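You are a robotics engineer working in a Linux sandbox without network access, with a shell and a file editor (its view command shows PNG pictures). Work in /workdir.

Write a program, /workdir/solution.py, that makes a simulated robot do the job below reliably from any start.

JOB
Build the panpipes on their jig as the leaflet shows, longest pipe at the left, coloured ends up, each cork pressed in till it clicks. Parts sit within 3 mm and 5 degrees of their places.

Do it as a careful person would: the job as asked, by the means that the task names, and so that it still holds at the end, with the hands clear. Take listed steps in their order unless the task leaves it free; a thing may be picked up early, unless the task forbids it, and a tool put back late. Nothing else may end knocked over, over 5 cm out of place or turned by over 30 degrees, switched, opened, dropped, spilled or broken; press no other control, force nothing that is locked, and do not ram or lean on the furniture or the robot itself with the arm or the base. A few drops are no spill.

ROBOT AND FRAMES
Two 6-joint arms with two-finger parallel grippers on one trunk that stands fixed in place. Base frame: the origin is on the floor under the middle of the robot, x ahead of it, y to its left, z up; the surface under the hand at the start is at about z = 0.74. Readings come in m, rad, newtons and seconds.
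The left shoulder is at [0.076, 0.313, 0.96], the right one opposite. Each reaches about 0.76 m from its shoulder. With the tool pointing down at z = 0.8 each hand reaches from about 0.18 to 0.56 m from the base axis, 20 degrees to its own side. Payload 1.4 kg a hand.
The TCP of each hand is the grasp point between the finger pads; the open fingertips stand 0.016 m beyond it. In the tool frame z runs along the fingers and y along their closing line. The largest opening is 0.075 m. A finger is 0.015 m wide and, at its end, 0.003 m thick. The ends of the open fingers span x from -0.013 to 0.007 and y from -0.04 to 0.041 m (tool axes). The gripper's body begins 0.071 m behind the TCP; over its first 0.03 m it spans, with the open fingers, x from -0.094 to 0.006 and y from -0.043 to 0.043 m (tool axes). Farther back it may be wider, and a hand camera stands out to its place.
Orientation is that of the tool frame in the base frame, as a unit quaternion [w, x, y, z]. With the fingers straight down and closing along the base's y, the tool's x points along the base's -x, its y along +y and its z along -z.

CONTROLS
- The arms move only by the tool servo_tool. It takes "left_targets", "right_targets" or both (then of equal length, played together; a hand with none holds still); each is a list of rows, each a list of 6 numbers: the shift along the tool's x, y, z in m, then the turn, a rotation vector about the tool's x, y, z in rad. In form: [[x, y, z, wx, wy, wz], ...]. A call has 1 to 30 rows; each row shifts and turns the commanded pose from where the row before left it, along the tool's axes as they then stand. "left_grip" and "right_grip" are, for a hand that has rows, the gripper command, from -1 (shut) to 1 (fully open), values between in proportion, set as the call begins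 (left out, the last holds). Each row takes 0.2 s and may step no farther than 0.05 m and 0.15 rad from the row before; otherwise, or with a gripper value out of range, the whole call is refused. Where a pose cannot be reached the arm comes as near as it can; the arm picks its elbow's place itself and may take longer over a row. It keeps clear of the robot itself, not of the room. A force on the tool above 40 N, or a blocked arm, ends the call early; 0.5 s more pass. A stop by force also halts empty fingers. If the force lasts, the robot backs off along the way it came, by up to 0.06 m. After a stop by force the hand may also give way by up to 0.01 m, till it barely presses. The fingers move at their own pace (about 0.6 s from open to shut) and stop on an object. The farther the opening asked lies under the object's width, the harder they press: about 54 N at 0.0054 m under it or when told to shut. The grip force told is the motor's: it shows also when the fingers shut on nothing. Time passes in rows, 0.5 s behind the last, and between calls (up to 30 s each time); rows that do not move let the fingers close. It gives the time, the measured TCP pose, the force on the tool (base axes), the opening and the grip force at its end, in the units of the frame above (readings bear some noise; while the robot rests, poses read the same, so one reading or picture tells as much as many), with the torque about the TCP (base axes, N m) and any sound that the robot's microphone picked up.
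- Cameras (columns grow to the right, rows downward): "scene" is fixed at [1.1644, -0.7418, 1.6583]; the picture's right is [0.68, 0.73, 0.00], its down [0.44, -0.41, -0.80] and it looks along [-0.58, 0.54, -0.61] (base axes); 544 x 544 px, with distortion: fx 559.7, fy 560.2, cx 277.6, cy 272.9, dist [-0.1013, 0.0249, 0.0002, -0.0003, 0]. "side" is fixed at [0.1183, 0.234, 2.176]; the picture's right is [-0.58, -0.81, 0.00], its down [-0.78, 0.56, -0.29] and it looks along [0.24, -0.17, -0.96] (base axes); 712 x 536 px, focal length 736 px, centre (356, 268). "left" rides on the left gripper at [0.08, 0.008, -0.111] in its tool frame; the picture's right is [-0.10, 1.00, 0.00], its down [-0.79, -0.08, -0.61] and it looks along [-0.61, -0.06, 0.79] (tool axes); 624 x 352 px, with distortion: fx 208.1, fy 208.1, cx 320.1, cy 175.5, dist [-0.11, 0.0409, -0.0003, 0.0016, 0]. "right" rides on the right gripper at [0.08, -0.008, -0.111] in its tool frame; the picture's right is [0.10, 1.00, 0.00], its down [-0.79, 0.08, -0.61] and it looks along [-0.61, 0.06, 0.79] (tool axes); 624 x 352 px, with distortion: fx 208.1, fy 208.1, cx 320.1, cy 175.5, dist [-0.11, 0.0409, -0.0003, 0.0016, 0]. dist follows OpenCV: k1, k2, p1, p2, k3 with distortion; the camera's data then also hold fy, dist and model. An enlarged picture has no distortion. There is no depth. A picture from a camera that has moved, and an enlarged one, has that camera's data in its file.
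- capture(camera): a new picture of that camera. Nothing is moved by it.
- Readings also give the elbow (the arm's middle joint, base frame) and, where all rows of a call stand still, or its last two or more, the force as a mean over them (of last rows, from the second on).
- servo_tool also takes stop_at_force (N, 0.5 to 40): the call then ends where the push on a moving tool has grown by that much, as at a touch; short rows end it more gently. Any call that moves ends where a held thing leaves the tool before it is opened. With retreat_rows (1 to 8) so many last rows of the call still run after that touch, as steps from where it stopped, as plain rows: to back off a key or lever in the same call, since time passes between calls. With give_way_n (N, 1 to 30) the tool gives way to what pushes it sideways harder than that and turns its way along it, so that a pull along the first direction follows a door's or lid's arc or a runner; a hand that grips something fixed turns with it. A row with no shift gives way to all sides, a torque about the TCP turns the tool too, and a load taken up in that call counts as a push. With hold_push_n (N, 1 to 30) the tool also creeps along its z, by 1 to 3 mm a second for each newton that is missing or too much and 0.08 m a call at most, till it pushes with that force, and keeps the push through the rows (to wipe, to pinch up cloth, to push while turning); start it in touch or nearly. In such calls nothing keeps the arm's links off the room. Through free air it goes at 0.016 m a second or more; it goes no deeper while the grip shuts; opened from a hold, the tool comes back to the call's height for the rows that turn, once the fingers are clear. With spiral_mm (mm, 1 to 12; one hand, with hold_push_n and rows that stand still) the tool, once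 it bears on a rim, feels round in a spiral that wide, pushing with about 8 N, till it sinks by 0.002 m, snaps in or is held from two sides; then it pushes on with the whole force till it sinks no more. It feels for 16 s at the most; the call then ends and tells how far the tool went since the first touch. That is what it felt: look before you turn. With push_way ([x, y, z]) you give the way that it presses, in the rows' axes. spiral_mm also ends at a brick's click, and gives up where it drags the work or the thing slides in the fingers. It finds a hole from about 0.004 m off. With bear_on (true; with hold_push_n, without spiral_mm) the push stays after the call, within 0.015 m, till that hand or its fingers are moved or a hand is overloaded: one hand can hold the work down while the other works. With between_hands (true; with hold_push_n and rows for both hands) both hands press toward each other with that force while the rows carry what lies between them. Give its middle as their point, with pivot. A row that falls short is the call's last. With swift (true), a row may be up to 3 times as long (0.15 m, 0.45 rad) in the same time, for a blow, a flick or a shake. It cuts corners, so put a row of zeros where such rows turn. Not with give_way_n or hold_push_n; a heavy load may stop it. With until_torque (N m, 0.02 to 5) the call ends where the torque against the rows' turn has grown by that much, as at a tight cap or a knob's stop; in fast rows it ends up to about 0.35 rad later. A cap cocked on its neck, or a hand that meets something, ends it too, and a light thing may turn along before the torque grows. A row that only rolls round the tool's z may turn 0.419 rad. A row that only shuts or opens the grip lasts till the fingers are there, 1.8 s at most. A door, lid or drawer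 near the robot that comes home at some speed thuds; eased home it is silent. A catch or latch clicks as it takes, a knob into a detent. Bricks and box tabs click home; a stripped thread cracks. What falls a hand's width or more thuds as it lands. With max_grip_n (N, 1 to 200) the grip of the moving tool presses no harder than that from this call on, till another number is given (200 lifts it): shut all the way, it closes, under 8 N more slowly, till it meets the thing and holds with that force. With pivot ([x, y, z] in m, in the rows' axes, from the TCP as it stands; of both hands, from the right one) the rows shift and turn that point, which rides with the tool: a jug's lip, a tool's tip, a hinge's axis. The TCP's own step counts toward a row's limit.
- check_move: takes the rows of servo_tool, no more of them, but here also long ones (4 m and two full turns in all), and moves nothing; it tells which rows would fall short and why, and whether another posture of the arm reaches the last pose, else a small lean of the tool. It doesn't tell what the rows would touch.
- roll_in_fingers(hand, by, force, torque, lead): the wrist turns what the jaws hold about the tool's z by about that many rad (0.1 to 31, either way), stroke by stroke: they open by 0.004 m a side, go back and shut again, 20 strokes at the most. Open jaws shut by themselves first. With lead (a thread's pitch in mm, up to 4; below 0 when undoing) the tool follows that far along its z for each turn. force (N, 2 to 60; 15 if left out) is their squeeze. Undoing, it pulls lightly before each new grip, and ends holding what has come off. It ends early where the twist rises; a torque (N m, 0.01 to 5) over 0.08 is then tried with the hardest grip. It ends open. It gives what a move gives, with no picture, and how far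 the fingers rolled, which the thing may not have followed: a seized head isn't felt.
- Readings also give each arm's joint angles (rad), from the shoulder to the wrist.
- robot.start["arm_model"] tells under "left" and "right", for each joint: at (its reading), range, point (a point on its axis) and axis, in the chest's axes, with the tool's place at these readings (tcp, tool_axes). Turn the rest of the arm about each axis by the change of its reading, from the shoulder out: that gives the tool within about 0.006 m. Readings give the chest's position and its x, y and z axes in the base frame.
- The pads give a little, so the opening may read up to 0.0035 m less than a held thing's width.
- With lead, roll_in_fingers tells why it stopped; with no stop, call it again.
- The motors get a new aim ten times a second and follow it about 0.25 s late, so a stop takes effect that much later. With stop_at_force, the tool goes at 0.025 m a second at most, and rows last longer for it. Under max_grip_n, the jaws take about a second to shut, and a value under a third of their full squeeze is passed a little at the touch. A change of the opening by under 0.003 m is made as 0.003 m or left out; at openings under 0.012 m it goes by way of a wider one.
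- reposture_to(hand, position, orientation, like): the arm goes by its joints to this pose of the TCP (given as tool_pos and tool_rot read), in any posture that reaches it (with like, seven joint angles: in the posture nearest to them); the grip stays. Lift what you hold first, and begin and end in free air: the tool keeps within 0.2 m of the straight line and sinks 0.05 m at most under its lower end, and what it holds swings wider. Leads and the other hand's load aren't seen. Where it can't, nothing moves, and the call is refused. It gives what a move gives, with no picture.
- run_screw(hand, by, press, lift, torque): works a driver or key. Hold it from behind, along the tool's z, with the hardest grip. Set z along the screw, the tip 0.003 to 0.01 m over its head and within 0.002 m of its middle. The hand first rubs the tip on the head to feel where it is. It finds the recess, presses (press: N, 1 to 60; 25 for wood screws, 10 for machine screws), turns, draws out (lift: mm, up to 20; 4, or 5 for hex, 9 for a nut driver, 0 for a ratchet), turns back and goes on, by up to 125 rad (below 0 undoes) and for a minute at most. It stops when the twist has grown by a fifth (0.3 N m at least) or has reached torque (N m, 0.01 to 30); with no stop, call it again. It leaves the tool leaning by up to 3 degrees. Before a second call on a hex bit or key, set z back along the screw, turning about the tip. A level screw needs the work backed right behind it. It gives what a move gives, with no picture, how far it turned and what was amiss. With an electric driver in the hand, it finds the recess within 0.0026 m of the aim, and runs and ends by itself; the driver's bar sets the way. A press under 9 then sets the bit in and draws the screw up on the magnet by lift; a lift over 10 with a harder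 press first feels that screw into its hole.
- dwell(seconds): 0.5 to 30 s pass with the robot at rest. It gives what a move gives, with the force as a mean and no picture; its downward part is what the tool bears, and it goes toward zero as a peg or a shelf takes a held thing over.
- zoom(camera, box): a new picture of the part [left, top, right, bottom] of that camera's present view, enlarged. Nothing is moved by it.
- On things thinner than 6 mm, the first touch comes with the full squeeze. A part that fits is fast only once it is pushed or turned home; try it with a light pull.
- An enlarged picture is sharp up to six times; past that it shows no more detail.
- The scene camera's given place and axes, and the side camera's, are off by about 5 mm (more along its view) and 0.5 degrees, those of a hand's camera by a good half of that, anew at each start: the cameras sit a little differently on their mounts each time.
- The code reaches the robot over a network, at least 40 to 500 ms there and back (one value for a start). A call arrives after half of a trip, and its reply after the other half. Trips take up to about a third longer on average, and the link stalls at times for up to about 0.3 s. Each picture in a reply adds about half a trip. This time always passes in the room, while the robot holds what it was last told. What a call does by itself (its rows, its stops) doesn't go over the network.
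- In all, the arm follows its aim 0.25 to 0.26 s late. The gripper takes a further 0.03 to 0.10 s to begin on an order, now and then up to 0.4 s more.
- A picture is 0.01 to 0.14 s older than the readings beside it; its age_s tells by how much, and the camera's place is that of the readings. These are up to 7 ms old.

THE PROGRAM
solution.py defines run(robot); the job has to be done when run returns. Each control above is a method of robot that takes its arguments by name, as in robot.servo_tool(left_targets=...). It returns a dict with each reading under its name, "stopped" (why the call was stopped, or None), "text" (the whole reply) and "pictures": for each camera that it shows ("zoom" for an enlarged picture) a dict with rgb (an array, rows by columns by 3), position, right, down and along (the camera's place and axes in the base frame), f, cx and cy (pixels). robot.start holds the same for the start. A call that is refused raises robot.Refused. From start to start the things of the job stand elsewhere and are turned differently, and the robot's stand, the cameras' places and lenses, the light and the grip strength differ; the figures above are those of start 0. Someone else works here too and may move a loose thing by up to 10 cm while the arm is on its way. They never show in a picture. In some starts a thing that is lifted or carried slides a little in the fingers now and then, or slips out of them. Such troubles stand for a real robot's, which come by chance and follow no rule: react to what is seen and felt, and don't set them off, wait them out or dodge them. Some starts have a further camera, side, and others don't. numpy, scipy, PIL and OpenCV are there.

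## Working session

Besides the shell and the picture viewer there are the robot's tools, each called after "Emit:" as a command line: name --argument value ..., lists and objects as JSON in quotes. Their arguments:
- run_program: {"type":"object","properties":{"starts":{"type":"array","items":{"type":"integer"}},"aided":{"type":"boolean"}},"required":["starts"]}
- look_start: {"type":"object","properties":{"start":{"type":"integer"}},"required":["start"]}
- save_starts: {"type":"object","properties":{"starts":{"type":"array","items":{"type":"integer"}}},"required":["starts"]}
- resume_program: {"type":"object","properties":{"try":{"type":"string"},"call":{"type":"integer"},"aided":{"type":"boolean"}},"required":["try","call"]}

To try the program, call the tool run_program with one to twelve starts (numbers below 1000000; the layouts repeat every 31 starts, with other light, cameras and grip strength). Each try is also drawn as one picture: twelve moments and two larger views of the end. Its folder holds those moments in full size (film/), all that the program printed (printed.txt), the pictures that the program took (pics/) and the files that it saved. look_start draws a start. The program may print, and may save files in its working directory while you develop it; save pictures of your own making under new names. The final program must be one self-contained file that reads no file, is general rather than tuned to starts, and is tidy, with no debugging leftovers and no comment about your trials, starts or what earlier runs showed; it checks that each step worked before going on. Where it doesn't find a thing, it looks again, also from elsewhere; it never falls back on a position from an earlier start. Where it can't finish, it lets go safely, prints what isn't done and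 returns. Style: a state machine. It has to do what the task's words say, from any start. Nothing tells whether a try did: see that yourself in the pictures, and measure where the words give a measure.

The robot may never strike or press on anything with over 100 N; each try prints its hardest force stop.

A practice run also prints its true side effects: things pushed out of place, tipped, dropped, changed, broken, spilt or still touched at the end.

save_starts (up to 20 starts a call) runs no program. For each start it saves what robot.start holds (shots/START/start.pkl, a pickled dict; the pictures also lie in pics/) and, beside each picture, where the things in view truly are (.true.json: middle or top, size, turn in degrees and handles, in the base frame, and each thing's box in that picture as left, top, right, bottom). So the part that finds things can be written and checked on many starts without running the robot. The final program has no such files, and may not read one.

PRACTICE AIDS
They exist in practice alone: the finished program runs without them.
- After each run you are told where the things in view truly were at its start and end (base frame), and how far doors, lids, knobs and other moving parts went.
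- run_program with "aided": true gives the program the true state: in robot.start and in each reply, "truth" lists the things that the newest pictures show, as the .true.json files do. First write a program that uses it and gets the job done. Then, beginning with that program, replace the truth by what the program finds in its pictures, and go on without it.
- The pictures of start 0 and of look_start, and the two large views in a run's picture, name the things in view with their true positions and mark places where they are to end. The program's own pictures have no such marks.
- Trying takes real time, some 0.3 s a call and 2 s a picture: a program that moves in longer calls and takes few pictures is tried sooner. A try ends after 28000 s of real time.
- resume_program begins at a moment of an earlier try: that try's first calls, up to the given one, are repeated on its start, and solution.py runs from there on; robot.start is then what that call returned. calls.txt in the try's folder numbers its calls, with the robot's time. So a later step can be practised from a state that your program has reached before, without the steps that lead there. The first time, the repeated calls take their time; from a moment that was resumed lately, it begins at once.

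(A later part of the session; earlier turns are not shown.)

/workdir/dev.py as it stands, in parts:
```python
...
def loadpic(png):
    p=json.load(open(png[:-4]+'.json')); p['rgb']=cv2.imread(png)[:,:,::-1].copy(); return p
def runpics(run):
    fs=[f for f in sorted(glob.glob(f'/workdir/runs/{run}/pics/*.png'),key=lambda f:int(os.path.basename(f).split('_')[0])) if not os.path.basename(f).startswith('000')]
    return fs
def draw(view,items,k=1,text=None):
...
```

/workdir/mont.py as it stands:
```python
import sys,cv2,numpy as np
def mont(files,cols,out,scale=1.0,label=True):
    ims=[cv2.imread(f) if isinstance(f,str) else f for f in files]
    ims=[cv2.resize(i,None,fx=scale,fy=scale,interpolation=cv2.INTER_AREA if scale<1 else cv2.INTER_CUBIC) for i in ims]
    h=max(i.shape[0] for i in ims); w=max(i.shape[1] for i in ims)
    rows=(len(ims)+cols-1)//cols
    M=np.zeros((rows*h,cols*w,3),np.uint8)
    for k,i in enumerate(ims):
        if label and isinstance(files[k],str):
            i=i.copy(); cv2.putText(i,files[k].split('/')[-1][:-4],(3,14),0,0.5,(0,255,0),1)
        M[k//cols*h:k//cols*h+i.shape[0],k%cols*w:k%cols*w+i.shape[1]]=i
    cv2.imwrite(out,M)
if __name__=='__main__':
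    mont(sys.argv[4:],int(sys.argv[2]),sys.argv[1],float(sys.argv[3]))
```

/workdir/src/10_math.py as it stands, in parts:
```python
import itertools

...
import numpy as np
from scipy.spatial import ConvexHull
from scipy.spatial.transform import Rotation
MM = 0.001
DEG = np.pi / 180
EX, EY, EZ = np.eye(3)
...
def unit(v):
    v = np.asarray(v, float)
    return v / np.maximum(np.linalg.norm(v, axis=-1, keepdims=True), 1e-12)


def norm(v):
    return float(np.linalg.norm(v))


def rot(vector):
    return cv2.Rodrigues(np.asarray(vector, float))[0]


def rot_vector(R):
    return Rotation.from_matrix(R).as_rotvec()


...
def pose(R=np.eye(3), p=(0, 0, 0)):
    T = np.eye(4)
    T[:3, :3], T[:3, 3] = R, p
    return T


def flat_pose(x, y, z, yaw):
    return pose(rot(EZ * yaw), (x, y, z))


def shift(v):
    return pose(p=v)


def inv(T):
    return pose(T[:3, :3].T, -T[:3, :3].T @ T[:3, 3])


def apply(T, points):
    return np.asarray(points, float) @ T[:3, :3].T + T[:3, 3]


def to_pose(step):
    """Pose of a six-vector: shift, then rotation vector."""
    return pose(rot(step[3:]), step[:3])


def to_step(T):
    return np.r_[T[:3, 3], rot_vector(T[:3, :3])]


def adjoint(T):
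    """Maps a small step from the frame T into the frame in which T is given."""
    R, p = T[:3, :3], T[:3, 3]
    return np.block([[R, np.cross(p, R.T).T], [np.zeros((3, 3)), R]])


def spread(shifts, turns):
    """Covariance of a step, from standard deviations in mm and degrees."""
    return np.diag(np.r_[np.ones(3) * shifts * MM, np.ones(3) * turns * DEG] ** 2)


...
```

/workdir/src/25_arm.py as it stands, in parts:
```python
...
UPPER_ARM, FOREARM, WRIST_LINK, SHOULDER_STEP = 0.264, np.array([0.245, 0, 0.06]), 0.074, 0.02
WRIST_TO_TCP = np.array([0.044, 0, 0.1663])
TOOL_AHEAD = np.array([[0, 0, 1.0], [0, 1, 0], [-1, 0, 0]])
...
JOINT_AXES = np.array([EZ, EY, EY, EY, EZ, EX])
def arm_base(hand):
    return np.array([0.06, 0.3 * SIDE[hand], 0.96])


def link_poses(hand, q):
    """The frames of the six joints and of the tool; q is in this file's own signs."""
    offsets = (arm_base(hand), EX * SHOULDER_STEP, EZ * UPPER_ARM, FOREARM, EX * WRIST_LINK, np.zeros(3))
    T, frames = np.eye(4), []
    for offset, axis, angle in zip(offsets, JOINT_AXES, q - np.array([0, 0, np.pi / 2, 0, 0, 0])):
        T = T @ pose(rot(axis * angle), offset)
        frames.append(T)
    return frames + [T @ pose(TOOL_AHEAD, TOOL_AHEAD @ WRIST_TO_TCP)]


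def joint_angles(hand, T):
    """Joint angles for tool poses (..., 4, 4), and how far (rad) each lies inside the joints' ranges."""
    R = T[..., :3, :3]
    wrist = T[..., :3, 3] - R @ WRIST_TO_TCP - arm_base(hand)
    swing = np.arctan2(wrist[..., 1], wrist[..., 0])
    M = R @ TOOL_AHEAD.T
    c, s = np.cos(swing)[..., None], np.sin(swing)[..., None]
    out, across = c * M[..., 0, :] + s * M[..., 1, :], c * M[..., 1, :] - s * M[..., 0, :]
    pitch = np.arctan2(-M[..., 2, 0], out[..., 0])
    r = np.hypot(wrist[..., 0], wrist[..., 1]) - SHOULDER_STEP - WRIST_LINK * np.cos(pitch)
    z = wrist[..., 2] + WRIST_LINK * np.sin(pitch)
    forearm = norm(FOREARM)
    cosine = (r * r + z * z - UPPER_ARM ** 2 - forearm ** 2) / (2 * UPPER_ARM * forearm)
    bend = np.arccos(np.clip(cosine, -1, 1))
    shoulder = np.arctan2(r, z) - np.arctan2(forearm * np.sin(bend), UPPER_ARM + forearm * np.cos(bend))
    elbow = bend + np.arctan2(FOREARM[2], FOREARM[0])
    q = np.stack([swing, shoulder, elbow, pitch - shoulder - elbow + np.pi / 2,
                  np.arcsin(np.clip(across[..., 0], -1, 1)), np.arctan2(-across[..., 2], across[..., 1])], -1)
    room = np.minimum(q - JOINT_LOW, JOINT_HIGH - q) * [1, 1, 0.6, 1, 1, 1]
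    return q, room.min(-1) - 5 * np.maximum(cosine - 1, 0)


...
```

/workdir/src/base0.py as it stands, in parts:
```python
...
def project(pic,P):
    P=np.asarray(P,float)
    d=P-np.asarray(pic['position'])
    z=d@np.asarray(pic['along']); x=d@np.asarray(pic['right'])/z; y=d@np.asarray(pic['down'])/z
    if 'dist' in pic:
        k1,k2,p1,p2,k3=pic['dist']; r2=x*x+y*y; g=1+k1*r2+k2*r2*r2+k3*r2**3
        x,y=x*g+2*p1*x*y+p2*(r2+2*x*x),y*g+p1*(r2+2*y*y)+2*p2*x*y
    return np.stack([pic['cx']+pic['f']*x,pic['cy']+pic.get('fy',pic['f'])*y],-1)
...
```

View /workdir/v/a.png

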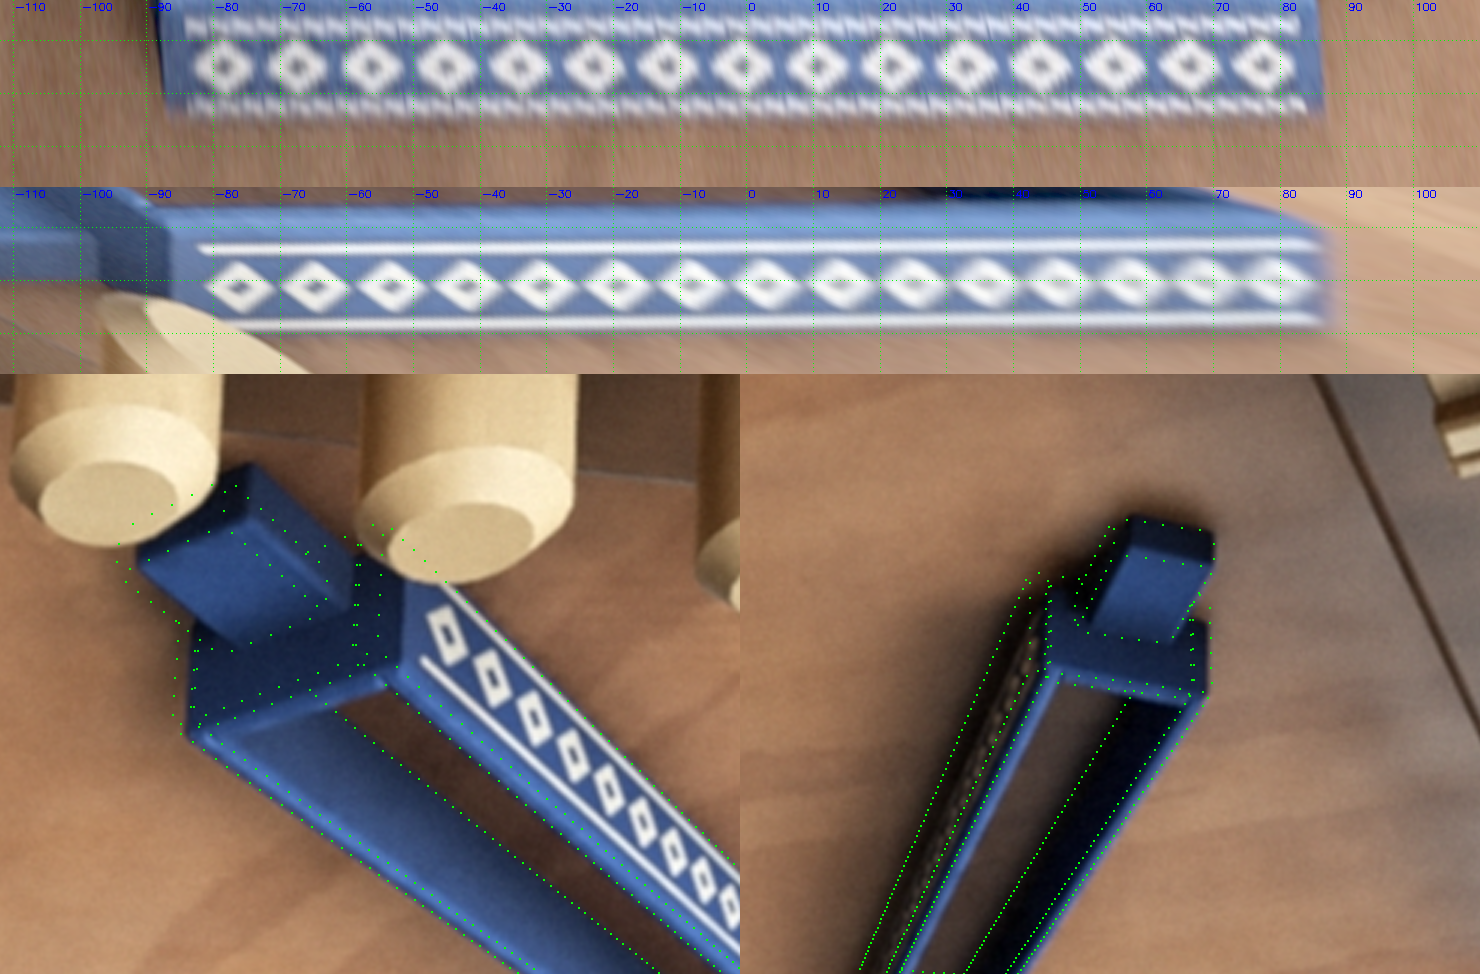

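```bash
cd /workdir; python3 - <<'E'
import re
p='src/10_math.py'; s=open(p).read()
s=s.replace('''def flat_pose(''','''def spins(axis, angles):
    """Poses (..., 4, 4) that turn about one axis by each of the angles."""
    K, angles = np.zeros((4, 4)), np.asarray(angles, float)[..., None, None]
    K[:3, :3] = np.cross(np.eye(3), axis)
    return np.eye(4) + np.sin(angles) * K + (1 - np.cos(angles)) * (K @ K)


def flat_pose(''')
s=s.replace('''    return np.asarray(points, float) @ T[:3, :3].T + T[:3, 3]
''','''    """Points moved by a pose; with a stack of poses, one set of points for each."""
    if T.ndim > 2:
        return points @ np.swapaxes(T[..., :3, :3], -1, -2) + T[..., None, :3, 3]
    return np.asarray(points, float) @ T[:3, :3].T + T[:3, 3]
''')
s=s.replace('''def adjoint(T):''','''def blend(A, B, share):
    """The pose that lies this share of the straight way from A to B."""
    return pose(A[:3, :3] @ rot(share * rot_vector(A[:3, :3].T @ B[:3, :3])), A[:3, 3] + share * (B[:3, 3] - A[:3, 3]))


def adjoint(T):''')
open(p,'w').write(s)
E
cat > src/20_shape.py <<'E'


# ---------------------------------------------------------------- shapes

PAINTED = 2


class Shape:
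    """A rigid thing: convex solids, balls that fill it, and samples of the edges that show in pictures.

    Sizes are given in mm. An edge sample is a row of: centre, tangent, the normals of the two faces
    that meet there, rounding radius, kind (+-1 for a cylinder's outline, or PAINTED), weight.
    tint weighs the logarithms of red, green and blue so that the thing stands out from the table by 1.
    """

    def __init__(self, step=2.5, tint=None):
        self.step, self.tint = step, tint
        self.edges = np.zeros((0, 15))
        self.planes, self.first_plane = np.zeros((0, 4)), []
        self.solids = np.zeros((0, 7))
        self.balls = np.zeros((0, 4))
        self.low, self.high = np.full(3, np.inf), np.full(3, -np.inf)

    def _add_edges(self, centres, tangents, n1, n2, radius=0.0, kind=0, weight=1.0):
        if weight > 0:
            n = len(centres)
            vectors = [np.broadcast_to(v, (n, 3)) for v in (centres * MM, tangents, n1, n2)]
            rows = np.hstack(vectors + [np.tile([radius * MM, kind, weight], (n, 1))])
            self.edges = np.vstack([self.edges, rows])

    def line(self, a, b, n1, n2, **how):
        a, b = np.asarray(a, float), np.asarray(b, float)
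        n = max(1, int(norm(b - a) / self.step + 0.37))
        self._add_edges(a + np.outer((np.arange(n) + 0.5) / n, b - a), unit(b - a), n1, n2, **how)

    def print_on(self, corners, normal, weight=1.0):
        """A convex patch of another colour on a face."""
        corners = np.asarray(corners, float)
        for a, b in zip(corners, np.roll(corners, -1, 0)):
            inward = unit(np.cross(normal, b - a))
            inward *= np.sign(inward @ (corners.mean(0) - a))
            self.line(a, b, normal, inward, kind=PAINTED, weight=weight)

    def hull(self, corners):
        corners = np.asarray(corners, float) * MM
        planes = ConvexHull(corners).equations
        planes = planes[np.unique(planes.round(5), axis=0, return_index=True)[1]]
        self.first_plane.append(len(self.planes))
        self.planes = np.vstack([self.planes, planes])
        self.low, self.high = np.minimum(self.low, corners.min(0)), np.maximum(self.high, corners.max(0))
        return self

    def box(self, low, high, rounding=0.0, weight=1.0, foot=0.4):
        """An upright box; its bottom edges, which lie in shade, count by the factor foot."""
        low, high = np.minimum(low, high).astype(float), np.maximum(low, high).astype(float)
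        middle, half = (low + high) / 2, (high - low) / 2
        inner = half - rounding
        for k, s, t in itertools.product(range(3), (-1, 1), (-1, 1)):
            along, n1, n2 = np.eye(3)[k], s * np.eye(3)[k - 1], t * np.eye(3)[k - 2]
            centre = middle + (n1 + n2) * inner
            self.line(centre - along * inner, centre + along * inner, n1, n2, radius=rounding,
                      weight=weight * (foot if min(n1[2], n2[2]) < 0 else 1))
        self.solids = np.vstack([self.solids, np.r_[middle, half, 0] * MM])
        return self.hull(middle + np.array(list(itertools.product((-1, 1), repeat=3))) * (half - 0.3 * rounding))

    def circle(self, x, y, z, r, n1=(0, 1), n2=(0, 1), weight=1.0):
        """A level circle; the faces' normals are given as (outward, upward)."""
        n = max(8, int(2 * np.pi * r / self.step + 0.37))
        turn = (np.arange(n) + 0.5) * 2 * np.pi / n
        out = np.c_[np.cos(turn), np.sin(turn), np.zeros(n)]
        self._add_edges(np.array([x, y, z]) + r * out, np.cross(EZ, out),
                        out * n1[0] + EZ * n1[1], out * n2[0] + EZ * n2[1], weight=weight)

    def round(self, x, y, r, low, high, chamfer=(0.0, 0.0), weight=1.0, ends=(1.0, 1.0)):
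        """An upright cylinder with chamfers at its bottom and top; ends weighs the edges there."""
        for side in (-1, 1):
            self.line((x, y, low + chamfer[0]), (x, y, high - chamfer[1]), EZ, EZ, radius=r, kind=side, weight=weight)
        rings = []
        for z, c, up, w in zip((low, high), chamfer, (-1, 1), ends):
            slope = unit([1, up]) if c else (0, up)
            self.circle(x, y, z - up * c, r, (1, 0), slope, weight * w)
            if c:
                self.circle(x, y, z, r - c, slope, (0, up), weight * w)
            rings.append((z - up * c / 2, r - 0.1))
        self.solids = np.vstack([self.solids, np.array([x, y, (low + high) / 2, 0, 0, (high - low) / 2, r]) * MM])
        turn = np.arange(16) * np.pi / 8
        return self.hull([(x + q * np.cos(a), y + q * np.sin(a), z) for z, q in rings for a in turn])

    def fill(self, low, high, radius, gap):
        """Balls that stand for a box (or a line) in clearance checks."""
        axes = [np.linspace(a, b, int(np.ceil(abs(b - a) / gap)) + 1) for a, b in zip(low, high)]
        centres = np.array(list(itertools.product(*axes)))
        self.balls = np.vstack([self.balls, np.c_[centres, np.full(len(centres), radius)] * MM])
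        return self

    def corners(self):
        return np.array(list(itertools.product(*zip(self.low, self.high))))

    def outline(self, eye):
        """Edge points, tangents, outward directions (zero at creases), weights and which of them can show."""
        e = self.edges
        centre, tangent, n1, n2 = e[:, 0:3], e[:, 3:6], e[:, 6:9], e[:, 9:12]
        radius, kind, weight = e[:, 12:13], e[:, 13:14], e[:, 14]
        view = unit(eye - centre)
        facing = (n1 * view).sum(1)
        front1, front2 = facing > 0, (n2 * view).sum(1) > 0
        across, bisector = unit(np.cross(tangent, view)), unit(n1 + n2)
        tube, painted = np.abs(kind[:, 0]) == 1, kind[:, 0] == PAINTED
        rim = ~painted & (tube | (front1 != front2))
        outward = across * np.where(tube[:, None], kind, np.sign((across * bisector).sum(1, keepdims=True)))
        points = centre + radius * np.where(rim[:, None], outward, bisector)
        crease = (kind[:, 0] == 0) & front1 & front2 & (radius[:, 0] < 1.3 * MM)
        weight = weight * np.where(painted, np.clip(3 * facing - 0.5, 0, 1), np.where(rim, 1, 0.35))
        outward = np.where(painted[:, None], n2, outward * rim[:, None])
        return points, tangent, outward, weight, rim | crease | (painted & (weight > 0))

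    def hides(self, points, eye, margin):
        """Which points the solids, grown by margin, hide from the eye."""
        normals, offsets = self.planes[:, :3], self.planes[:, 3] - margin
        at_point, at_eye = points @ normals.T + offsets, eye @ normals.T + offsets
        cut = at_point / np.where(at_point == at_eye, 1e-12, at_point - at_eye)
        enter = np.maximum.reduceat(np.where(at_point > 0, np.where(at_eye > 0, 2, cut), 0), self.first_plane, 1)
        leave = np.minimum.reduceat(np.where((at_point <= 0) & (at_eye > 0), cut, 1), self.first_plane, 1)
        return (enter < leave).any(1)

    def distance(self, points):
        """Each point's distance from the boxes and cylinders; negative inside."""
        beyond = np.abs(points[:, None] - self.solids[:, :3]) - self.solids[:, 3:6]
        x, y, z = beyond[..., 0], beyond[..., 1], beyond[..., 2]
        level = np.hypot(np.maximum(x, 0), np.maximum(y, 0)) + np.minimum(np.maximum(x, y), 0) - self.solids[:, 6]
        return (np.hypot(np.maximum(level, 0), np.maximum(z, 0)) + np.minimum(np.maximum(level, z), 0)).min(1)


def hidden(points, eye, bodies, margin=0.0):
    """Which points one of the bodies (shape, pose) hides from the eye."""
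    result = np.zeros(len(points), bool)
    rays = points - eye
    for shape, T in bodies:
        middle = apply(T, (shape.low + shape.high) / 2) - eye
        nearest = rays * np.clip(rays @ middle / (rays * rays).sum(1), 0, 1)[:, None]
        near = ~result & (np.linalg.norm(nearest - middle, axis=1) < norm(shape.high - shape.low) / 2 + 3 * MM)
        if near.any():
            back = inv(T)
            result[near] = shape.hides(apply(back, points[near]), apply(back, eye), margin)
    return result
E
python3 - <<'E'
p='/workdir/src/25_arm.py'; s=open(p).read()
a=s.index('def link_poses'); b=s.index('def joint_angles')
s=s[:a]+'''def link_poses(hand, q):
    """The frames of the six joints and of the tool, for joint angles (..., 6) in this file's own signs."""
    offsets = (arm_base(hand), EX * SHOULDER_STEP, EZ * UPPER_ARM, FOREARM, EX * WRIST_LINK, np.zeros(3))
    angles = np.moveaxis(q - np.array([0, 0, np.pi / 2, 0, 0, 0]), -1, 0)
    T, frames = np.eye(4), []
    for offset, axis, angle in zip(offsets, JOINT_AXES, angles):
        T = T @ shift(offset) @ spins(axis, angle)
        frames.append(T)
    return frames + [T @ pose(TOOL_AHEAD, TOOL_AHEAD @ WRIST_TO_TCP)]


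'''+s[b:]
s+='''

TIP, FINGER_FRONT, FINGER_BACK = 16.0, 6.5, -5.8
# Cuts through a finger: z, how far back it reaches in x, and its inner and outer face in y.
FINGER_CUTS = ((TIP, FINGER_BACK, 0.0, 2.9), (-10.9, -31.3, 0.9, 7.6), (-34.0, -56.0, 2.9, 17.2), (-59.0, -92.0, 4.0, 28.0))


@functools.lru_cache(maxsize=64)
def hand_shape(gap):
    """The gripper with its fingers gap mm apart, in the tool frame."""
    s = Shape(1.5)
    slope = unit([-1, 0, 1])
    for e in (-1, 1):
        cuts = [np.array([(x, e * (gap / 2 + y), z) for x in (FINGER_FRONT, back) for y in (inner, outer)])
                for z, back, inner, outer in FINGER_CUTS]
        for near, far in zip(cuts, cuts[1:]):
            s.hull(np.vstack([near, far]))
        for near, far in zip(cuts[:2], cuts[1:3]):
            s.line(near[1], far[1], EX, unit([0, e, 0.3]))
            s.line(near[0], far[0], EX, -e * EY, weight=0.3)
            s.line(near[2], far[2], -e * EY, slope, weight=0.6)
        s.line(cuts[0][0], cuts[0][1], EX, EZ, weight=4)
        s.line(cuts[0][0], cuts[0][2], -e * EY, EZ)
        heights, backs, inners, outers = np.array(FINGER_CUTS[::-1]).T
        for z in (14.4, 11, 7, 2, -4, -11, -20, -31, -46):
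            back, inner, outer = (np.interp(z, heights, v) for v in (backs, inners, outers))
            r, y = (outer - inner) / 2, e * (gap / 2 + (inner + outer) / 2)
            s.fill((back + 1.2 * r, y, z), (FINGER_FRONT - r, y, z), r, 2.3 * r)
        s.fill((-82, e * (gap / 2 + 18), -60), (-4, e * (gap / 2 + 18), -60), 12, 20)
    s.box((-94, -46, -100), (6, 46, -62), weight=0).fill((-79, -31, -80), (-9, 31, -80), 18, 31)
    s.round(-44, 0, 32, -200, -100, weight=0).fill((-44, 0, -120), (-44, 0, -180), 35, 30)
    return s


def make_links():
    """Rough bodies of the upper arm, the forearm and the wrist, by the number of their joint."""
    upper = Shape().box((-35, -42, -30), (35, 42, 295), weight=0).fill((0, 0, 60), (0, 0, 264), 48, 52)
    fore = Shape().box((-30, -40, 15), (275, 40, 92), weight=0).fill((20, 0, 52), (245, 0, 52), 46, 45)
    wrist = Shape().box((-32, -40, -32), (108, 40, 92), weight=0).fill((0, 0, 5), (74, 0, 55), 44, 74)
    return {1: upper, 2: fore, 3: wrist}


LINKS = make_links()
CAMERA_STALK = Shape().box((-15, -14, -128), (96, 14, -100), weight=0)
CAMERA_STALK.fill((0, 0, -116), (60, 0, -116), 10, 15).fill((82, -6, -114), (82, 6, -114), 18, 12)
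'''
open(p,'w').write(s)
p='/workdir/src/10_math.py'; s=open(p).read()
s=s.replace('import itertools','import functools\nimport itertools'); open(p,'w').write(s)
E
cat > src/30_things.py <<'E'


# ---------------------------------------------------------------- the things of the job (mm)

TABLE = 0.74
YELLOW, RED, BLUE = (-8.0, 16.0, -8.0), (3.0, -4.8, 1.8), (-2.8, 0.0, 2.8)
PITCH = 21.0
JIG_TOP, SEAT_TOP, LIP_TOP, PEG_TOP, POST_TOP = 20.0, 30.0, 33.4, 50.0, 62.0
BAND_LENGTH, BAND_WIDTH, BAND_HEIGHT, BAND_WALL, TAB_LOW, TAB_HIGH = 174.0, 27.0, 16.0, 3.0, 2.0, 8.0
PIPE_LENGTHS = (172, 154, 138, 117, 105, 90, 81, 73)
PIPE_RADIUS, BORE = 9.0, 6.45
CORK_HEAD, CORK_STEM = 13.0, 9.0
STAND_TOP, BLOCK_TOP = 12.0, 18.0
STAND_PEGS = ((52, 0), (52, -52), (52, 52), (0, 52), (0, -52), (-52, 0), (-52, -52), (-52, 52))
BLOCK_HOLES = [(x, y) for x in (-47, 0, 47) for y in (-47, 0, 47) if x or y]


def peg_offset(k):
    """Where peg k (0 is the leftmost) stands along the jig, in mm."""
    return (3.5 - k) * PITCH


def make_jig():
    s = Shape()
    s.box((-34.7, -124, 0), (34.7, 124, JIG_TOP), 2.5, foot=0.15)
    for k in range(8):
        s.round(0, peg_offset(k), 6, JIG_TOP, PEG_TOP, (0, 2), ends=(0.4, 1))
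    for e in (-1, 1):
        s.box((-20, e * 83.4, JIG_TOP), (20, e * 108, SEAT_TOP), 1)
        s.box((-20, e * 87.5, SEAT_TOP), (20, e * 92.5, LIP_TOP), 0.7, weight=0.3)
        for f in (-1, 1):
            s.box((f * 14, e * 83.5, SEAT_TOP), (f * 20, e * 87.5, LIP_TOP), 0.7, weight=0.3)
        s.round(0, e * 100, 4.95, SEAT_TOP, POST_TOP, (0, 1), ends=(0.2, 1))
        s.box((-10, e * 124, 0), (10, e * 145, 2), weight=0).round(0, e * 135, 4.5, 2, 5, weight=0)
        s.print_on([(-35.1, e * y, z) for y, z in ((49.8, 4.1), (100.2, 4.1), (100.2, 15.7), (49.8, 15.7))], -EX, 1.4)
    return s


def make_band(tint, tabs):
    """A band, about its middle, with its length along y."""
    s = Shape(2.5, tint)
    w, l, h, t = BAND_WIDTH / 2, BAND_LENGTH / 2, BAND_HEIGHT / 2, BAND_WALL
    for e in (-1, 1):
        s.box((e * (w - t), -l, -h), (e * w, l, h), 0.7, foot=0.7)
        s.box((t - w, e * (l - t), -h), (w - t, e * l, h), 0.7, weight=3, foot=0.7)
        s.fill((e * (w - 4), 4 - l, -4), (e * (w - 4), l - 4, 4), 4, 14)
        if tabs:
            s.box((-7, e * l, TAB_LOW - h), (7, e * 107, TAB_HIGH - h), 0.7, weight=1.5, foot=0.7)
            s.fill((-3.5, e * 94, TAB_LOW + 3 - h), (3.5, e * 104, TAB_LOW + 3 - h), 3.5, 10)
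        x = e * (w + 0.1)
        for z in (-6, 6):
            s.print_on([(x, -84, z - 0.8), (x, 84, z - 0.8), (x, 84, z + 0.8), (x, -84, z + 0.8)], e * EX, 0.3)
        for y in np.arange(-7, 8) * 11.2:
            s.print_on([(x, y - 4.9, 0), (x, y, 3.9), (x, y + 4.9, 0), (x, y, -3.9)], e * EX, 0.5)
    return s


def make_pipe(length):
    """A pipe, about its bottom end, with its coloured ring near the top."""
    s = Shape(2.0, YELLOW)
    s.round(0, 0, PIPE_RADIUS, 0, length, weight=0.6, ends=(2.5, 3))
    s.circle(0, 0, length, BORE, weight=4)
    s.circle(0, 0, 0, BORE, (0, -1), (0, -1), weight=4)
    for below in (4.8, 12.8):
        s.circle(0, 0, length - below, PIPE_RADIUS, (1, 0), (1, 0), weight=4)
    return s.fill((0, 0, 6), (0, 0, length - 6), PIPE_RADIUS, 9)


def make_cork():
    """A cork, about the underside of its head, with the stem downward."""
    s = Shape(1.2, YELLOW)
    s.round(0, 0, PIPE_RADIUS, 0, CORK_HEAD, (0.8, 0.8)).round(0, 0, 6, -CORK_STEM, 0, (0.8, 0), ends=(1, 0.3))
    return s.fill((0, 0, 6.5), (0, 0, 6.5), 9, 1).fill((0, 0, -4), (0, 0, -4), 6, 1)


def make_stand():
    s = Shape(3.0).box((-67, -67, 0), (67, 67, STAND_TOP), 2, foot=0.3)
    for x, y in STAND_PEGS:
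        s.round(x, y, 6, STAND_TOP, STAND_TOP + 30, weight=0)
    return s


def make_full_stand():
    s = Shape(3.0, YELLOW).box((-67, -67, 0), (67, 67, STAND_TOP), 2, weight=0.5, foot=0.3)
    for (x, y), length in zip(STAND_PEGS, PIPE_LENGTHS):
        top = STAND_TOP + length
        s.round(x, y, PIPE_RADIUS, STAND_TOP, top, ends=(0.3, 1.5)).fill((x, y, 40), (x, y, top - 25), 9, 60)
        s.circle(x, y, top, BORE, weight=3)
        for below in (4.8, 12.8):
            s.circle(x, y, top - below, PIPE_RADIUS, (1, 0), (1, 0), weight=3)
    return s


def make_block():
    s = Shape().box((-65, -65, 0), (65, 65, BLOCK_TOP), 0.3, foot=0.3)
    for x, y in BLOCK_HOLES:
        s.circle(x, y, BLOCK_TOP, 6.6, weight=4)
    return s


JIG, STAND, FULL_STAND, BLOCK, CORK = make_jig(), make_stand(), make_full_stand(), make_block(), make_cork()
PLAIN_BAND, STRAP_BAND = make_band(RED, False), make_band(BLUE, True)
PIPES = [make_pipe(length) for length in PIPE_LENGTHS]
E
cat > src/40_vision.py <<'E'


# ---------------------------------------------------------------- pictures and edge fitting

CLEAR_EDGE = 0.035


class View:
    """A picture with its camera; blinds are the robot's own bodies (shape, pose in the camera's frame)."""

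    def __init__(self, picture):
        self.rgb = np.asarray(picture["rgb"])
        axes = np.array([picture["right"], picture["down"], picture["along"]], float).T
        self.pose = pose(Rotation.from_matrix(axes).as_matrix(), picture["position"])
        self.f, self.fy = picture["f"], picture.get("fy", picture["f"])
        self.centre = np.array([picture["cx"], picture["cy"]]) - 0.5
        self.lens = picture.get("dist")
        self.size = np.array(self.rgb.shape[1::-1])
        self.blinds = []
        self._cache = {}

    def _cached(self, key, make):
        if key not in self._cache:
            self._cache[key] = make()
        return self._cache[key]

    def to_pixels(self, local):
        """Pixels of points given in the camera's frame."""
        depth = np.maximum(local[..., 2], 1e-3)
        x, y = local[..., 0] / depth, local[..., 1] / depth
        if self.lens is not None:
            k1, k2, p1, p2, k3 = self.lens
            r2 = np.minimum(x * x + y * y, 4.0)
            gain = 1 + r2 * (k1 + r2 * (k2 + r2 * k3))
            x, y = (x * gain + 2 * p1 * x * y + p2 * (r2 + 2 * x * x),
                    y * gain + 2 * p2 * x * y + p1 * (r2 + 2 * y * y))
        return np.stack([x * self.f, y * self.fy], -1) + self.centre

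    def project(self, points):
        return self.to_pixels(apply(inv(self.pose), points))

    def inside(self, pixels, border=3):
        return ((pixels > border) & (pixels < self.size - 1 - border)).all(-1)

    def covered(self, points, others=()):
        """Which points the robot or one of the other bodies hides."""
        eye = self.pose[:3, 3]
        return (hidden(points, eye, [(s, self.pose @ X) for s, X in self.blinds], 1.2 * MM)
                | hidden(points, eye, others, -0.2 * MM))

    def tinted(self, tint):
        """Per pixel: how strongly it has the tint."""
        def make():
            logs = np.log(cv2.GaussianBlur(self.rgb.astype(np.float32), (0, 0), 0.8) + 12)
            return logs @ np.float32(tint)
        return self._cached(("tinted", tint), make)

    def stands_out(self, tint):
        """Per pixel, from 0 to 1: how far it stands out from the table by the tint."""
        def make():
            image = self.tinted(tint)
            return np.clip(image - ndimage.median_filter(image[::12, ::12], 17).repeat(12, 0).repeat(12, 1)
                           [:image.shape[0], :image.shape[1]] - 0.4, 0, 1)
        return self._cached(("stands out", tint), make)

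    def gradients(self):
        """Gradients of brightness, yellowness and warmth, relative to the light round about."""
        def make():
            image = cv2.GaussianBlur(self.rgb.astype(np.float32), (0, 0), 0.6)
            light = cv2.GaussianBlur(image, (0, 0), 7) + 15
            mix = np.float32([[1 / 3, 1 / 3, 1 / 3], [-1.1, 2.2, -1.1], [0.6, 0, -0.6]])
            return [cv2.transform(cv2.Scharr(image, cv2.CV_32F, dx, 1 - dx) / (32 * light), mix) for dx in (1, 0)]
        return self._cached("gradients", make)

    def edge_strength(self, pixels, normals):
        """How strongly an edge with the given normal shows at each pixel."""
        gx, gy = (sample(g, pixels) for g in self.gradients())
        nx, ny = normals[:, None, None, 0], normals[:, None, None, 1]
        across = ((gx * nx + gy * ny) ** 2).sum(-1)
        along = ((gx * ny - gy * nx) ** 2).sum(-1)
        return np.sqrt(across) * (across / (across + along + 1e-9)) ** 2

    def edge_maps(self, blur, tint):
        """How near each pixel is to a clear edge: 8 maps by its normal, then 16 for edges where the tint ends."""
        def spread_out(strength):
            disc = cv2.getStructuringElement(cv2.MORPH_ELLIPSE, (2 * blur + 1, 2 * blur + 1))
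            near = cv2.GaussianBlur(cv2.dilate(strength, disc), (0, 0), 0.5 * blur + 0.3)
            return near - 0.7 * cv2.blur(near, (25, 25))

        def directed():
            gx, gy = (cv2.GaussianBlur(g, (0, 0), 0.6) for g in self.gradients())
            xx, xy, yy = (gx * gx).sum(-1), (gx * gy).sum(-1), (gy * gy).sum(-1)
            total = xx + yy + 1e-9
            clear = total / (total + CLEAR_EDGE ** 2)
            return [clear * ((c * c * xx + 2 * c * s * xy + s * s * yy) / total) ** 5 for c, s in COMPASS[:8]]

        def make():
            plain = self._cached("directed", directed)
            maps = list(self._cached(("plain", blur), lambda: [spread_out(m) for m in plain]))
            if tint:
                image = cv2.GaussianBlur(self.tinted(tint), (0, 0), 0.8)
                fx, fy = (cv2.Scharr(image, cv2.CV_32F, dx, 1 - dx) / -9 for dx in (1, 0))
                maps += [spread_out(plain[k % 8] * np.clip(c * fx + s * fy, 0.15, 1)) for k, (c, s) in enumerate(COMPASS)]
            return np.array(maps)
        return self._cached(("maps", blur, tint), make)


COMPASS = np.float32([(np.cos(a), np.sin(a)) for a in np.arange(16) * np.pi / 8])


def sample(image, pixels):
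    return cv2.remap(image, pixels.astype(np.float32), None, cv2.INTER_LINEAR, borderMode=cv2.BORDER_REPLICATE)


class Outline:
    """The visible edge samples of a shape in one view, with their pixel motion per step of its pose."""

    def __init__(self, view, shape, T, others=(), border=3, limit=900):
        eye = view.pose[:3, 3]
        points, tangents, outward, weights, keep = shape.outline(apply(inv(T), eye))
        keep = np.flatnonzero(keep & view.inside(view.project(apply(T, points)), border))
        keep = keep[np.linspace(0, len(keep) - 1, min(len(keep), limit)).astype(int)]
        self.in_frame = float(weights[keep].sum())
        keep = keep[~hidden(apply(T, points[keep]), eye, [(shape, T)], -0.25 * MM)]
        keep = keep[~view.covered(apply(T, points[keep]), others)]
        self.view, self.tint, self.index, self.points = view, shape.tint, keep, points[keep]
        world = apply(T, self.points)
        self.pixels = view.project(world)
        moves = np.stack([view.project(world + 1e-5 * axis) - self.pixels for axis in T[:3, :3].T], -1) / 1e-5
        along, out = ((moves @ v[keep][..., None])[..., 0] for v in (tangents, outward))
        normals = unit(along[:, ::-1] * [1, -1])
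        self.normals = normals * np.where((normals * out).sum(1) < 0, -1, 1)[:, None]
        scale = view.f / np.linalg.norm(world - eye, axis=1)
        self.weights = weights[keep] * np.minimum(1, 1.5 * np.linalg.norm(along, axis=1) / scale)
        self.moves = np.concatenate([moves, np.cross(self.points[:, None], moves)], -1)
        self.slopes = (self.normals[:, None] @ self.moves)[:, 0]
        self.signed = outward[keep].any(1) & (shape.tint is not None)
        if self.signed.any():
            beside = apply(T, self.points + 0.7 * MM * outward[keep])
            alike = [(shape, T)] + [(s, X) for s, X in others if s.tint == shape.tint]
            backed = hidden(beside + 0.2 * unit(beside - eye), eye, alike) & (shape.edges[keep, 13] != PAINTED)
            self.signed &= ~backed
            self.weights = self.weights * np.where(backed, 0.5, 1)

    def peaks(self, reach):
        """Offsets along each normal, and the strength of the edge crests found there."""
        offsets = np.arange(-reach - 2, reach + 2.1, 0.5)
        pixels = self.pixels[:, None] + offsets[:, None] * self.normals[:, None]
        tracks = [pixels + k * self.normals[:, None, ::-1] * [1, -1] for k in (-1.2, 0, 1.2)]
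        strength = sum(self.view.edge_strength(track, self.normals) for track in tracks) / 3
        before, here, after = strength[:, 2:-6], strength[:, 4:-4], strength[:, 6:-2]
        crest = (here > strength[:, 3:-5]) & (here >= strength[:, 5:-3])
        fine = np.clip(0.5 * (before - after) / np.minimum(before - 2 * here + after, -1e-9), -0.5, 0.5)
        clear = crest * here ** 2 / (here ** 2 + CLEAR_EDGE ** 2)
        if self.tint:
            tint = sum(sample(self.view.tinted(self.tint), track) for track in tracks) / 3
            clear = clear * np.where(self.signed[:, None], np.clip(1.3 * (tint[:, :-8] - tint[:, 8:]), 0.15, 1), 1)
        return offsets[4:-4] + fine, clear

    def rate(self, pixels, blur):
        """For trial positions (trials, samples, 2) of the samples: the weighted sum of their nearness to edges."""
        at = (pixels + 0.5).astype(int)
        compass = np.round(np.arctan2(self.normals[:, 1], self.normals[:, 0]) * 8 / np.pi).astype(int)
        x, y = (np.clip(at[..., k], 0, self.view.size[k] - 1) for k in (0, 1))
        near = self.view.edge_maps(blur, self.tint)[np.where(self.signed, 8 + compass % 16, compass % 8), y, x]
        return (near * (x == at[..., 0]) * (y == at[..., 1])) @ self.weights


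class Fit:
    """A fitted pose, its covariance, the share of the outline found on edges, and how much was in view."""

    def __init__(self, T, cov, share=0.0, seen=0.0):
        self.pose, self.cov, self.share, self.seen = T, cov, share, seen


def match_edges(offsets, strength, expected, width):
    """Soft choice among the crests on each normal: (offset, confidence)."""
    votes = strength * np.exp(-0.5 * ((offsets - expected[:, None]) / width) ** 2)
    total = votes.sum(1)
    return (votes * offsets).sum(1) / (total + 1e-9), total / (total + 0.2)


def refine(shape, T, views, cov, others=(), anchor=None, widths=(2.5, 1.5, 0.9)):
    """Pull a shape's outline onto the nearest edges; cov is the uncertainty of the pose anchor."""
    anchor = T if anchor is None else anchor
    stiffness = np.linalg.inv(cov)
    for width in widths:
        outlines = [o for o in (Outline(v, shape, T, others) for v in views) if len(o.index)]
        if sum(len(o.index) for o in outlines) < 8:
            return Fit(anchor, cov)
        offsets, strength = (np.vstack(x) for x in zip(*[o.peaks(int(3 * width) + 1) for o in outlines]))
        slopes = np.vstack([o.slopes for o in outlines])
        weights = np.concatenate([o.weights for o in outlines])
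        trust = weights * min(0.5, 40 / weights.sum()) / (0.6 * width) ** 2
        drift, step = to_step(inv(anchor) @ T), np.zeros(6)
        for _ in range(8):
            found, sure = match_edges(offsets, strength, slopes @ step, width)
            information = slopes.T @ (slopes * (trust * sure)[:, None])
            step = np.linalg.solve(information + stiffness, slopes.T @ (trust * sure * found) - stiffness @ drift)
        T = T @ to_pose(step)
    on_edge = (strength * np.exp(-0.5 * (offsets - (slopes @ step)[:, None]) ** 2)).max(1)
    share = float(weights @ np.minimum(1, on_edge * 1.5) / weights.sum())
    return Fit(T, np.linalg.inv(information + stiffness), share, float(weights.sum()))


def best_apart(places, values, count, apart):
    """Indices of the highest values whose places lie apart from each other."""
    chosen = []
    for k in np.argsort(-values)[:3000]:
        if not chosen or np.linalg.norm(places[chosen] - places[k], axis=1).min() > apart:
            chosen.append(k)
            if len(chosen) == count:
                break
    return np.array(chosen, int)


def search(shape, T, views, cov, others=(), tries=3):
    """Find a shape anywhere within the uncertainty cov of its pose T, then refine it."""
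    rng = np.random.default_rng(0)
    outlines = [o for o in (Outline(v, shape, T, others, border=-25, limit=260) for v in views) if len(o.index)]
    if sum(len(o.index) for o in outlines) < 8:
        return Fit(T, cov)
    root = np.linalg.cholesky(cov)
    motion = np.vstack([o.slopes for o in outlines]) @ root
    pixels, axes = np.linalg.eigh(motion.T @ motion / len(motion))
    pixels, root = np.sqrt(np.maximum(pixels, 1e-6)), root @ axes

    def score(samples, blur):
        steps = samples @ root.T
        total = sum(o.rate(o.pixels + np.tensordot(steps, o.moves, (1, 2)), blur) for o in outlines)
        return total / sum(o.weights.sum() for o in outlines) - 0.002 * (samples ** 2).sum(1)

    samples = rng.normal(size=(int(np.clip(np.prod(1 + pixels / 1.5) * 6, 100, 8000)), 6)) * 1.15
    samples[0] = 0
    samples = samples[best_apart(samples * pixels, score(samples, 3), min(24, len(samples) // 20), 3.0)]
    for blur, stride in ((3, 4.0), (3, 3.0), (3, 2.0), (1, 1.5), (1, 1.0), (1, 0.6)):
        moved = samples[:, None] + rng.normal(size=(len(samples), 60, 6)) * np.minimum(0.6, stride / pixels)
        moved[:, 0] = samples
        values = score(moved.reshape(-1, 6), blur).reshape(len(samples), -1)
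        samples, values = moved[np.arange(len(samples)), values.argmax(1)], values.max(1)
    fits = [refine(shape, T @ to_pose(root @ samples[k]), views, cov, others, anchor=T)
            for k in best_apart(samples * pixels, values, tries, 2.0)
            if values[k] >= values.max() - 0.2 * abs(values.max())]
    return max(fits, key=lambda fit: fit.share)


def sweep(shape, stances, views, region, step, count, others=(), tile=0.1):
    """The likeliest poses of a shape that rests in one of the stances, anywhere in a region (x0, x1, y0, y1)."""
    x, y = np.meshgrid(np.arange(region[0], region[1], step), np.arange(region[2], region[3], step))
    grid = np.c_[x.ravel(), y.ravel(), np.zeros(x.size)]
    tiles = np.floor((grid[:, :2] - grid[0, :2]) / tile) @ (1, 1000)
    core = shape.balls[np.linspace(0, len(shape.balls) - 1, min(len(shape.balls), 9)).astype(int), :3]
    shown = [unexplained(v, shape.tint, others) for v in views] if shape.tint else []
    found = []
    for stance in stances:
        colour = np.zeros(len(grid))
        for view, image in zip(views, shown):
            pixels = view.project(grid[:, None] + apply(stance, core))
            colour += sum(sample(image, part) for part in [pixels[k:k + 30000] for k in (0,)]).mean(1) / len(views)
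        likely = colour > max(0.2, np.sort(colour)[-min(len(colour), 150 * count)]) if shown else colour == 0
        for key in np.unique(tiles[likely]):
            index = np.flatnonzero(likely & (tiles == key))
            middle = grid[index].mean(0)
            total, weight = 0.0, 1e-9
            for view in views:
                o = Outline(view, shape, shift(middle) @ stance, others, limit=110)
                total = total + o.rate(view.project(grid[index, None] + apply(stance, o.points)), 3)
                weight += o.weights.sum() + 0.15 * o.in_frame + 2
            values = total / weight + 0.2 * colour[index]
            found += [(values[k], shift(grid[index[k]]) @ stance) for k in np.argsort(-values)[:25]]
    if not found:
        return []
    poses = np.array([T for _, T in found])
    middles = apply(poses, (shape.low + shape.high)[None] / 2)[:, 0]
    return list(poses[best_apart(middles, np.array([value for value, _ in found]), count, 3 * step)])


def unexplained(view, tint, others):
    """Where the view shows the tint, apart from where the known bodies of that tint are."""
    image = view.stands_out(tint).copy()
    for shape, T in others:
        if shape.tint == tint or shape.tint is None and tint == YELLOW:
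            for centre, half, radius in zip(shape.solids[:, :3], shape.solids[:, 3:6], shape.solids[:, 6]):
                if shape.tint or radius or shape is not BLOCK:
                    corners = centre + (half + [radius, radius, 0]) * list(itertools.product((-1, 1), repeat=3))
                    pixels = np.clip(view.project(apply(T, corners)), -5000, 5000).astype(np.int32)
                    cv2.fillConvexPoly(image, cv2.convexHull(pixels), 0.0)
    return image
E
sed -i 's/^from scipy.spatial import ConvexHull/from scipy import ndimage\nfrom scipy.spatial import ConvexHull/' src/10_math.py
cat > ba.py <<'E'
from dev import *
def read_pose(r,h):
    w,x,y,z=r[h+'_tool_rot']
    return pose(Rotation.from_quat([x,y,z,w]).as_matrix(),r[h+'_tool_pos'])
U=np.r_[MM,MM,MM,DEG,DEG,DEG]
def bundle(make,g,free,data,widths=(2,1.5,1.5,1,1,0.9,0.9),gprior=1.0):
    g=dict(g); g0=dict(g)
    for width in widths:
        S=make(g); alts=[]
        for k in free:
            for e in (0.01,-0.01):
                A=make({**g,k:g[k]+e})
                if len(A.edges)==len(S.edges): alts.append((A,e)); break
        H=np.eye(len(free))/gprior**2; b=np.array([g0[k]-g[k] for k in free])/gprior**2; shares=[]
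        for d in data:
            v=d['view']
            F=refine(S,d['T'],[v],d['cov'],d.get('others',()),anchor=d['anchor'],widths=(width,width)); d['T']=F.pose; d['fit']=F
            o=Outline(v,S,F.pose,d.get('others',()))
            if len(o.index)<10: continue
            off,st=o.peaks(int(3*width)+1); found,sure=match_edges(off,st,np.zeros(len(off)),width)
            eye=apply(inv(F.pose),v.pose[:3,3])
            Jg=np.array([((v.project(apply(F.pose,A.outline(eye)[0][o.index]))-o.pixels)*o.normals).sum(1)/e for A,e in alts]).T
            Jg[np.abs(Jg)>40]=0
            w=o.weights*min(1,60/o.weights.sum())*sure/(0.6*width)**2; Jp=o.slopes; K=np.linalg.inv(d['cov'])
            Hp=Jp.T@(Jp*w[:,None])+K; Hpg=Jp.T@(Jg*w[:,None]); bp=Jp.T@(w*found)-K@to_step(inv(d['anchor'])@F.pose)
            H+=Jg.T@(Jg*w[:,None])-Hpg.T@np.linalg.solve(Hp,Hpg); b+=Jg.T@(w*found)-Hpg.T@np.linalg.solve(Hp,bp); shares.append(F.share)
        dg=np.linalg.solve(H,b)*1.3
        for k,x in zip(free,dg): g[k]+=x
    print(np.round(shares,2),'dict('+','.join(f'{k}={g[k]:.2f}' for k in g)+')')
    return g
E
cat > t.py <<'E'
from ba import *
fs=runpics('008_start0')
T0=flat_pose(0.598,0.108,0.748,(-131+90)*DEG)
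data=[]
for k in (18,19,20,21):
    v=View(loadpic(fs[k])); cov=spread([8,8,4],[2,1.5,1.5]); t=time.time(); F=search(STRAP_BAND,T0,[v],cov); print(F.share,to_step(inv(T0)@F.pose)/U,time.time()-t)
    data.append(dict(view=v,T=F.pose,cov=cov,anchor=T0))
def mk(g):
    s = Shape(2.5, BLUE)
    w, l, h, t = g['w'], 87, g['h'], g['t']
    for e in (-1, 1):
        s.box((e * (w - t), -l, -h), (e * w, l, h), 0.7, foot=0.7)
        s.box((t - w, e * (l - t), -h), (w - t, e * l, h), 0.7, weight=3, foot=0.7)
        s.box((-g['tw'], e * l, g['t0'] - 8), (g['tw'], e * 107, g['t1'] - 8), 0.7, weight=1.5, foot=0.7)
        x = e * (w + g['o']); lw=g['lw']
        for z in (-g['lz'], g['lz']):
            s.print_on([(x, -84, z - lw), (x, 84, z - lw), (x, 84, z + lw), (x, -84, z + lw)], e * EX, 0.3)
        for y in np.arange(-7, 8) * g['p']:
            s.print_on([(x, y - g['a'], 0), (x, y, g['b']), (x, y + g['a'], 0), (x, y, -g['b'])], e * EX, 0.5)
    return s
g=dict(w=13.5,h=8,t=3,tw=7,t0=2,t1=8,o=0.1,lw=0.8,lz=6,p=11.2,a=4.9,b=3.9)
g=bundle(mk,g,['tw','t0','t1','o','lw','lz','p','a','b'],data)
g2=bundle(mk,g,list(g),data)
g=bundle(mk,g,['tw','t0','t1'],data)
cv2.imwrite('v/a.png',np.hstack([draw(d['view'],[(mk(g),d['T'])],3)[y:y+600,x:x+640] for d,x,y in ((data[1],750,300),(data[2],650,200),(data[3],650,300))]))
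E
python3 t.py
```

```text
0.775791851310319 [  0.02   -1.073 -11.729  -0.632   0.552  -0.489] 0.46689319610595703
0.6471152075539403 [-11.006  12.611   2.757   2.566  -0.569   1.722] 0.3080751895904541
0.7418842684590085 [-7.17  13.268 -1.916  2.021  0.057  1.667] 0.2926018238067627
0.6662290636715368 [-11.286   9.031   3.196   2.526  -1.505   0.931] 0.21709132194519043
[0.78 0.67 0.8  0.69] dict(w=13.50,h=8.00,t=3.00,tw=6.91,t0=-0.42,t1=7.10,o=0.39,lw=0.81,lz=5.59,p=11.13,a=4.82,b=4.40)
[0.89 0.69 0.84 0.68] dict(w=13.15,h=7.44,t=3.24,tw=6.87,t0=-0.02,t1=6.88,o=0.22,lw=0.79,lz=5.36,p=11.14,a=4.91,b=4.15)
[0.77 0.67 0.8  0.69] dict(w=13.50,h=8.00,t=3.00,tw=6.90,t0=-0.54,t1=7.07,o=0.39,lw=0.81,lz=5.59,p=11.13,a=4.82,b=4.40)
```

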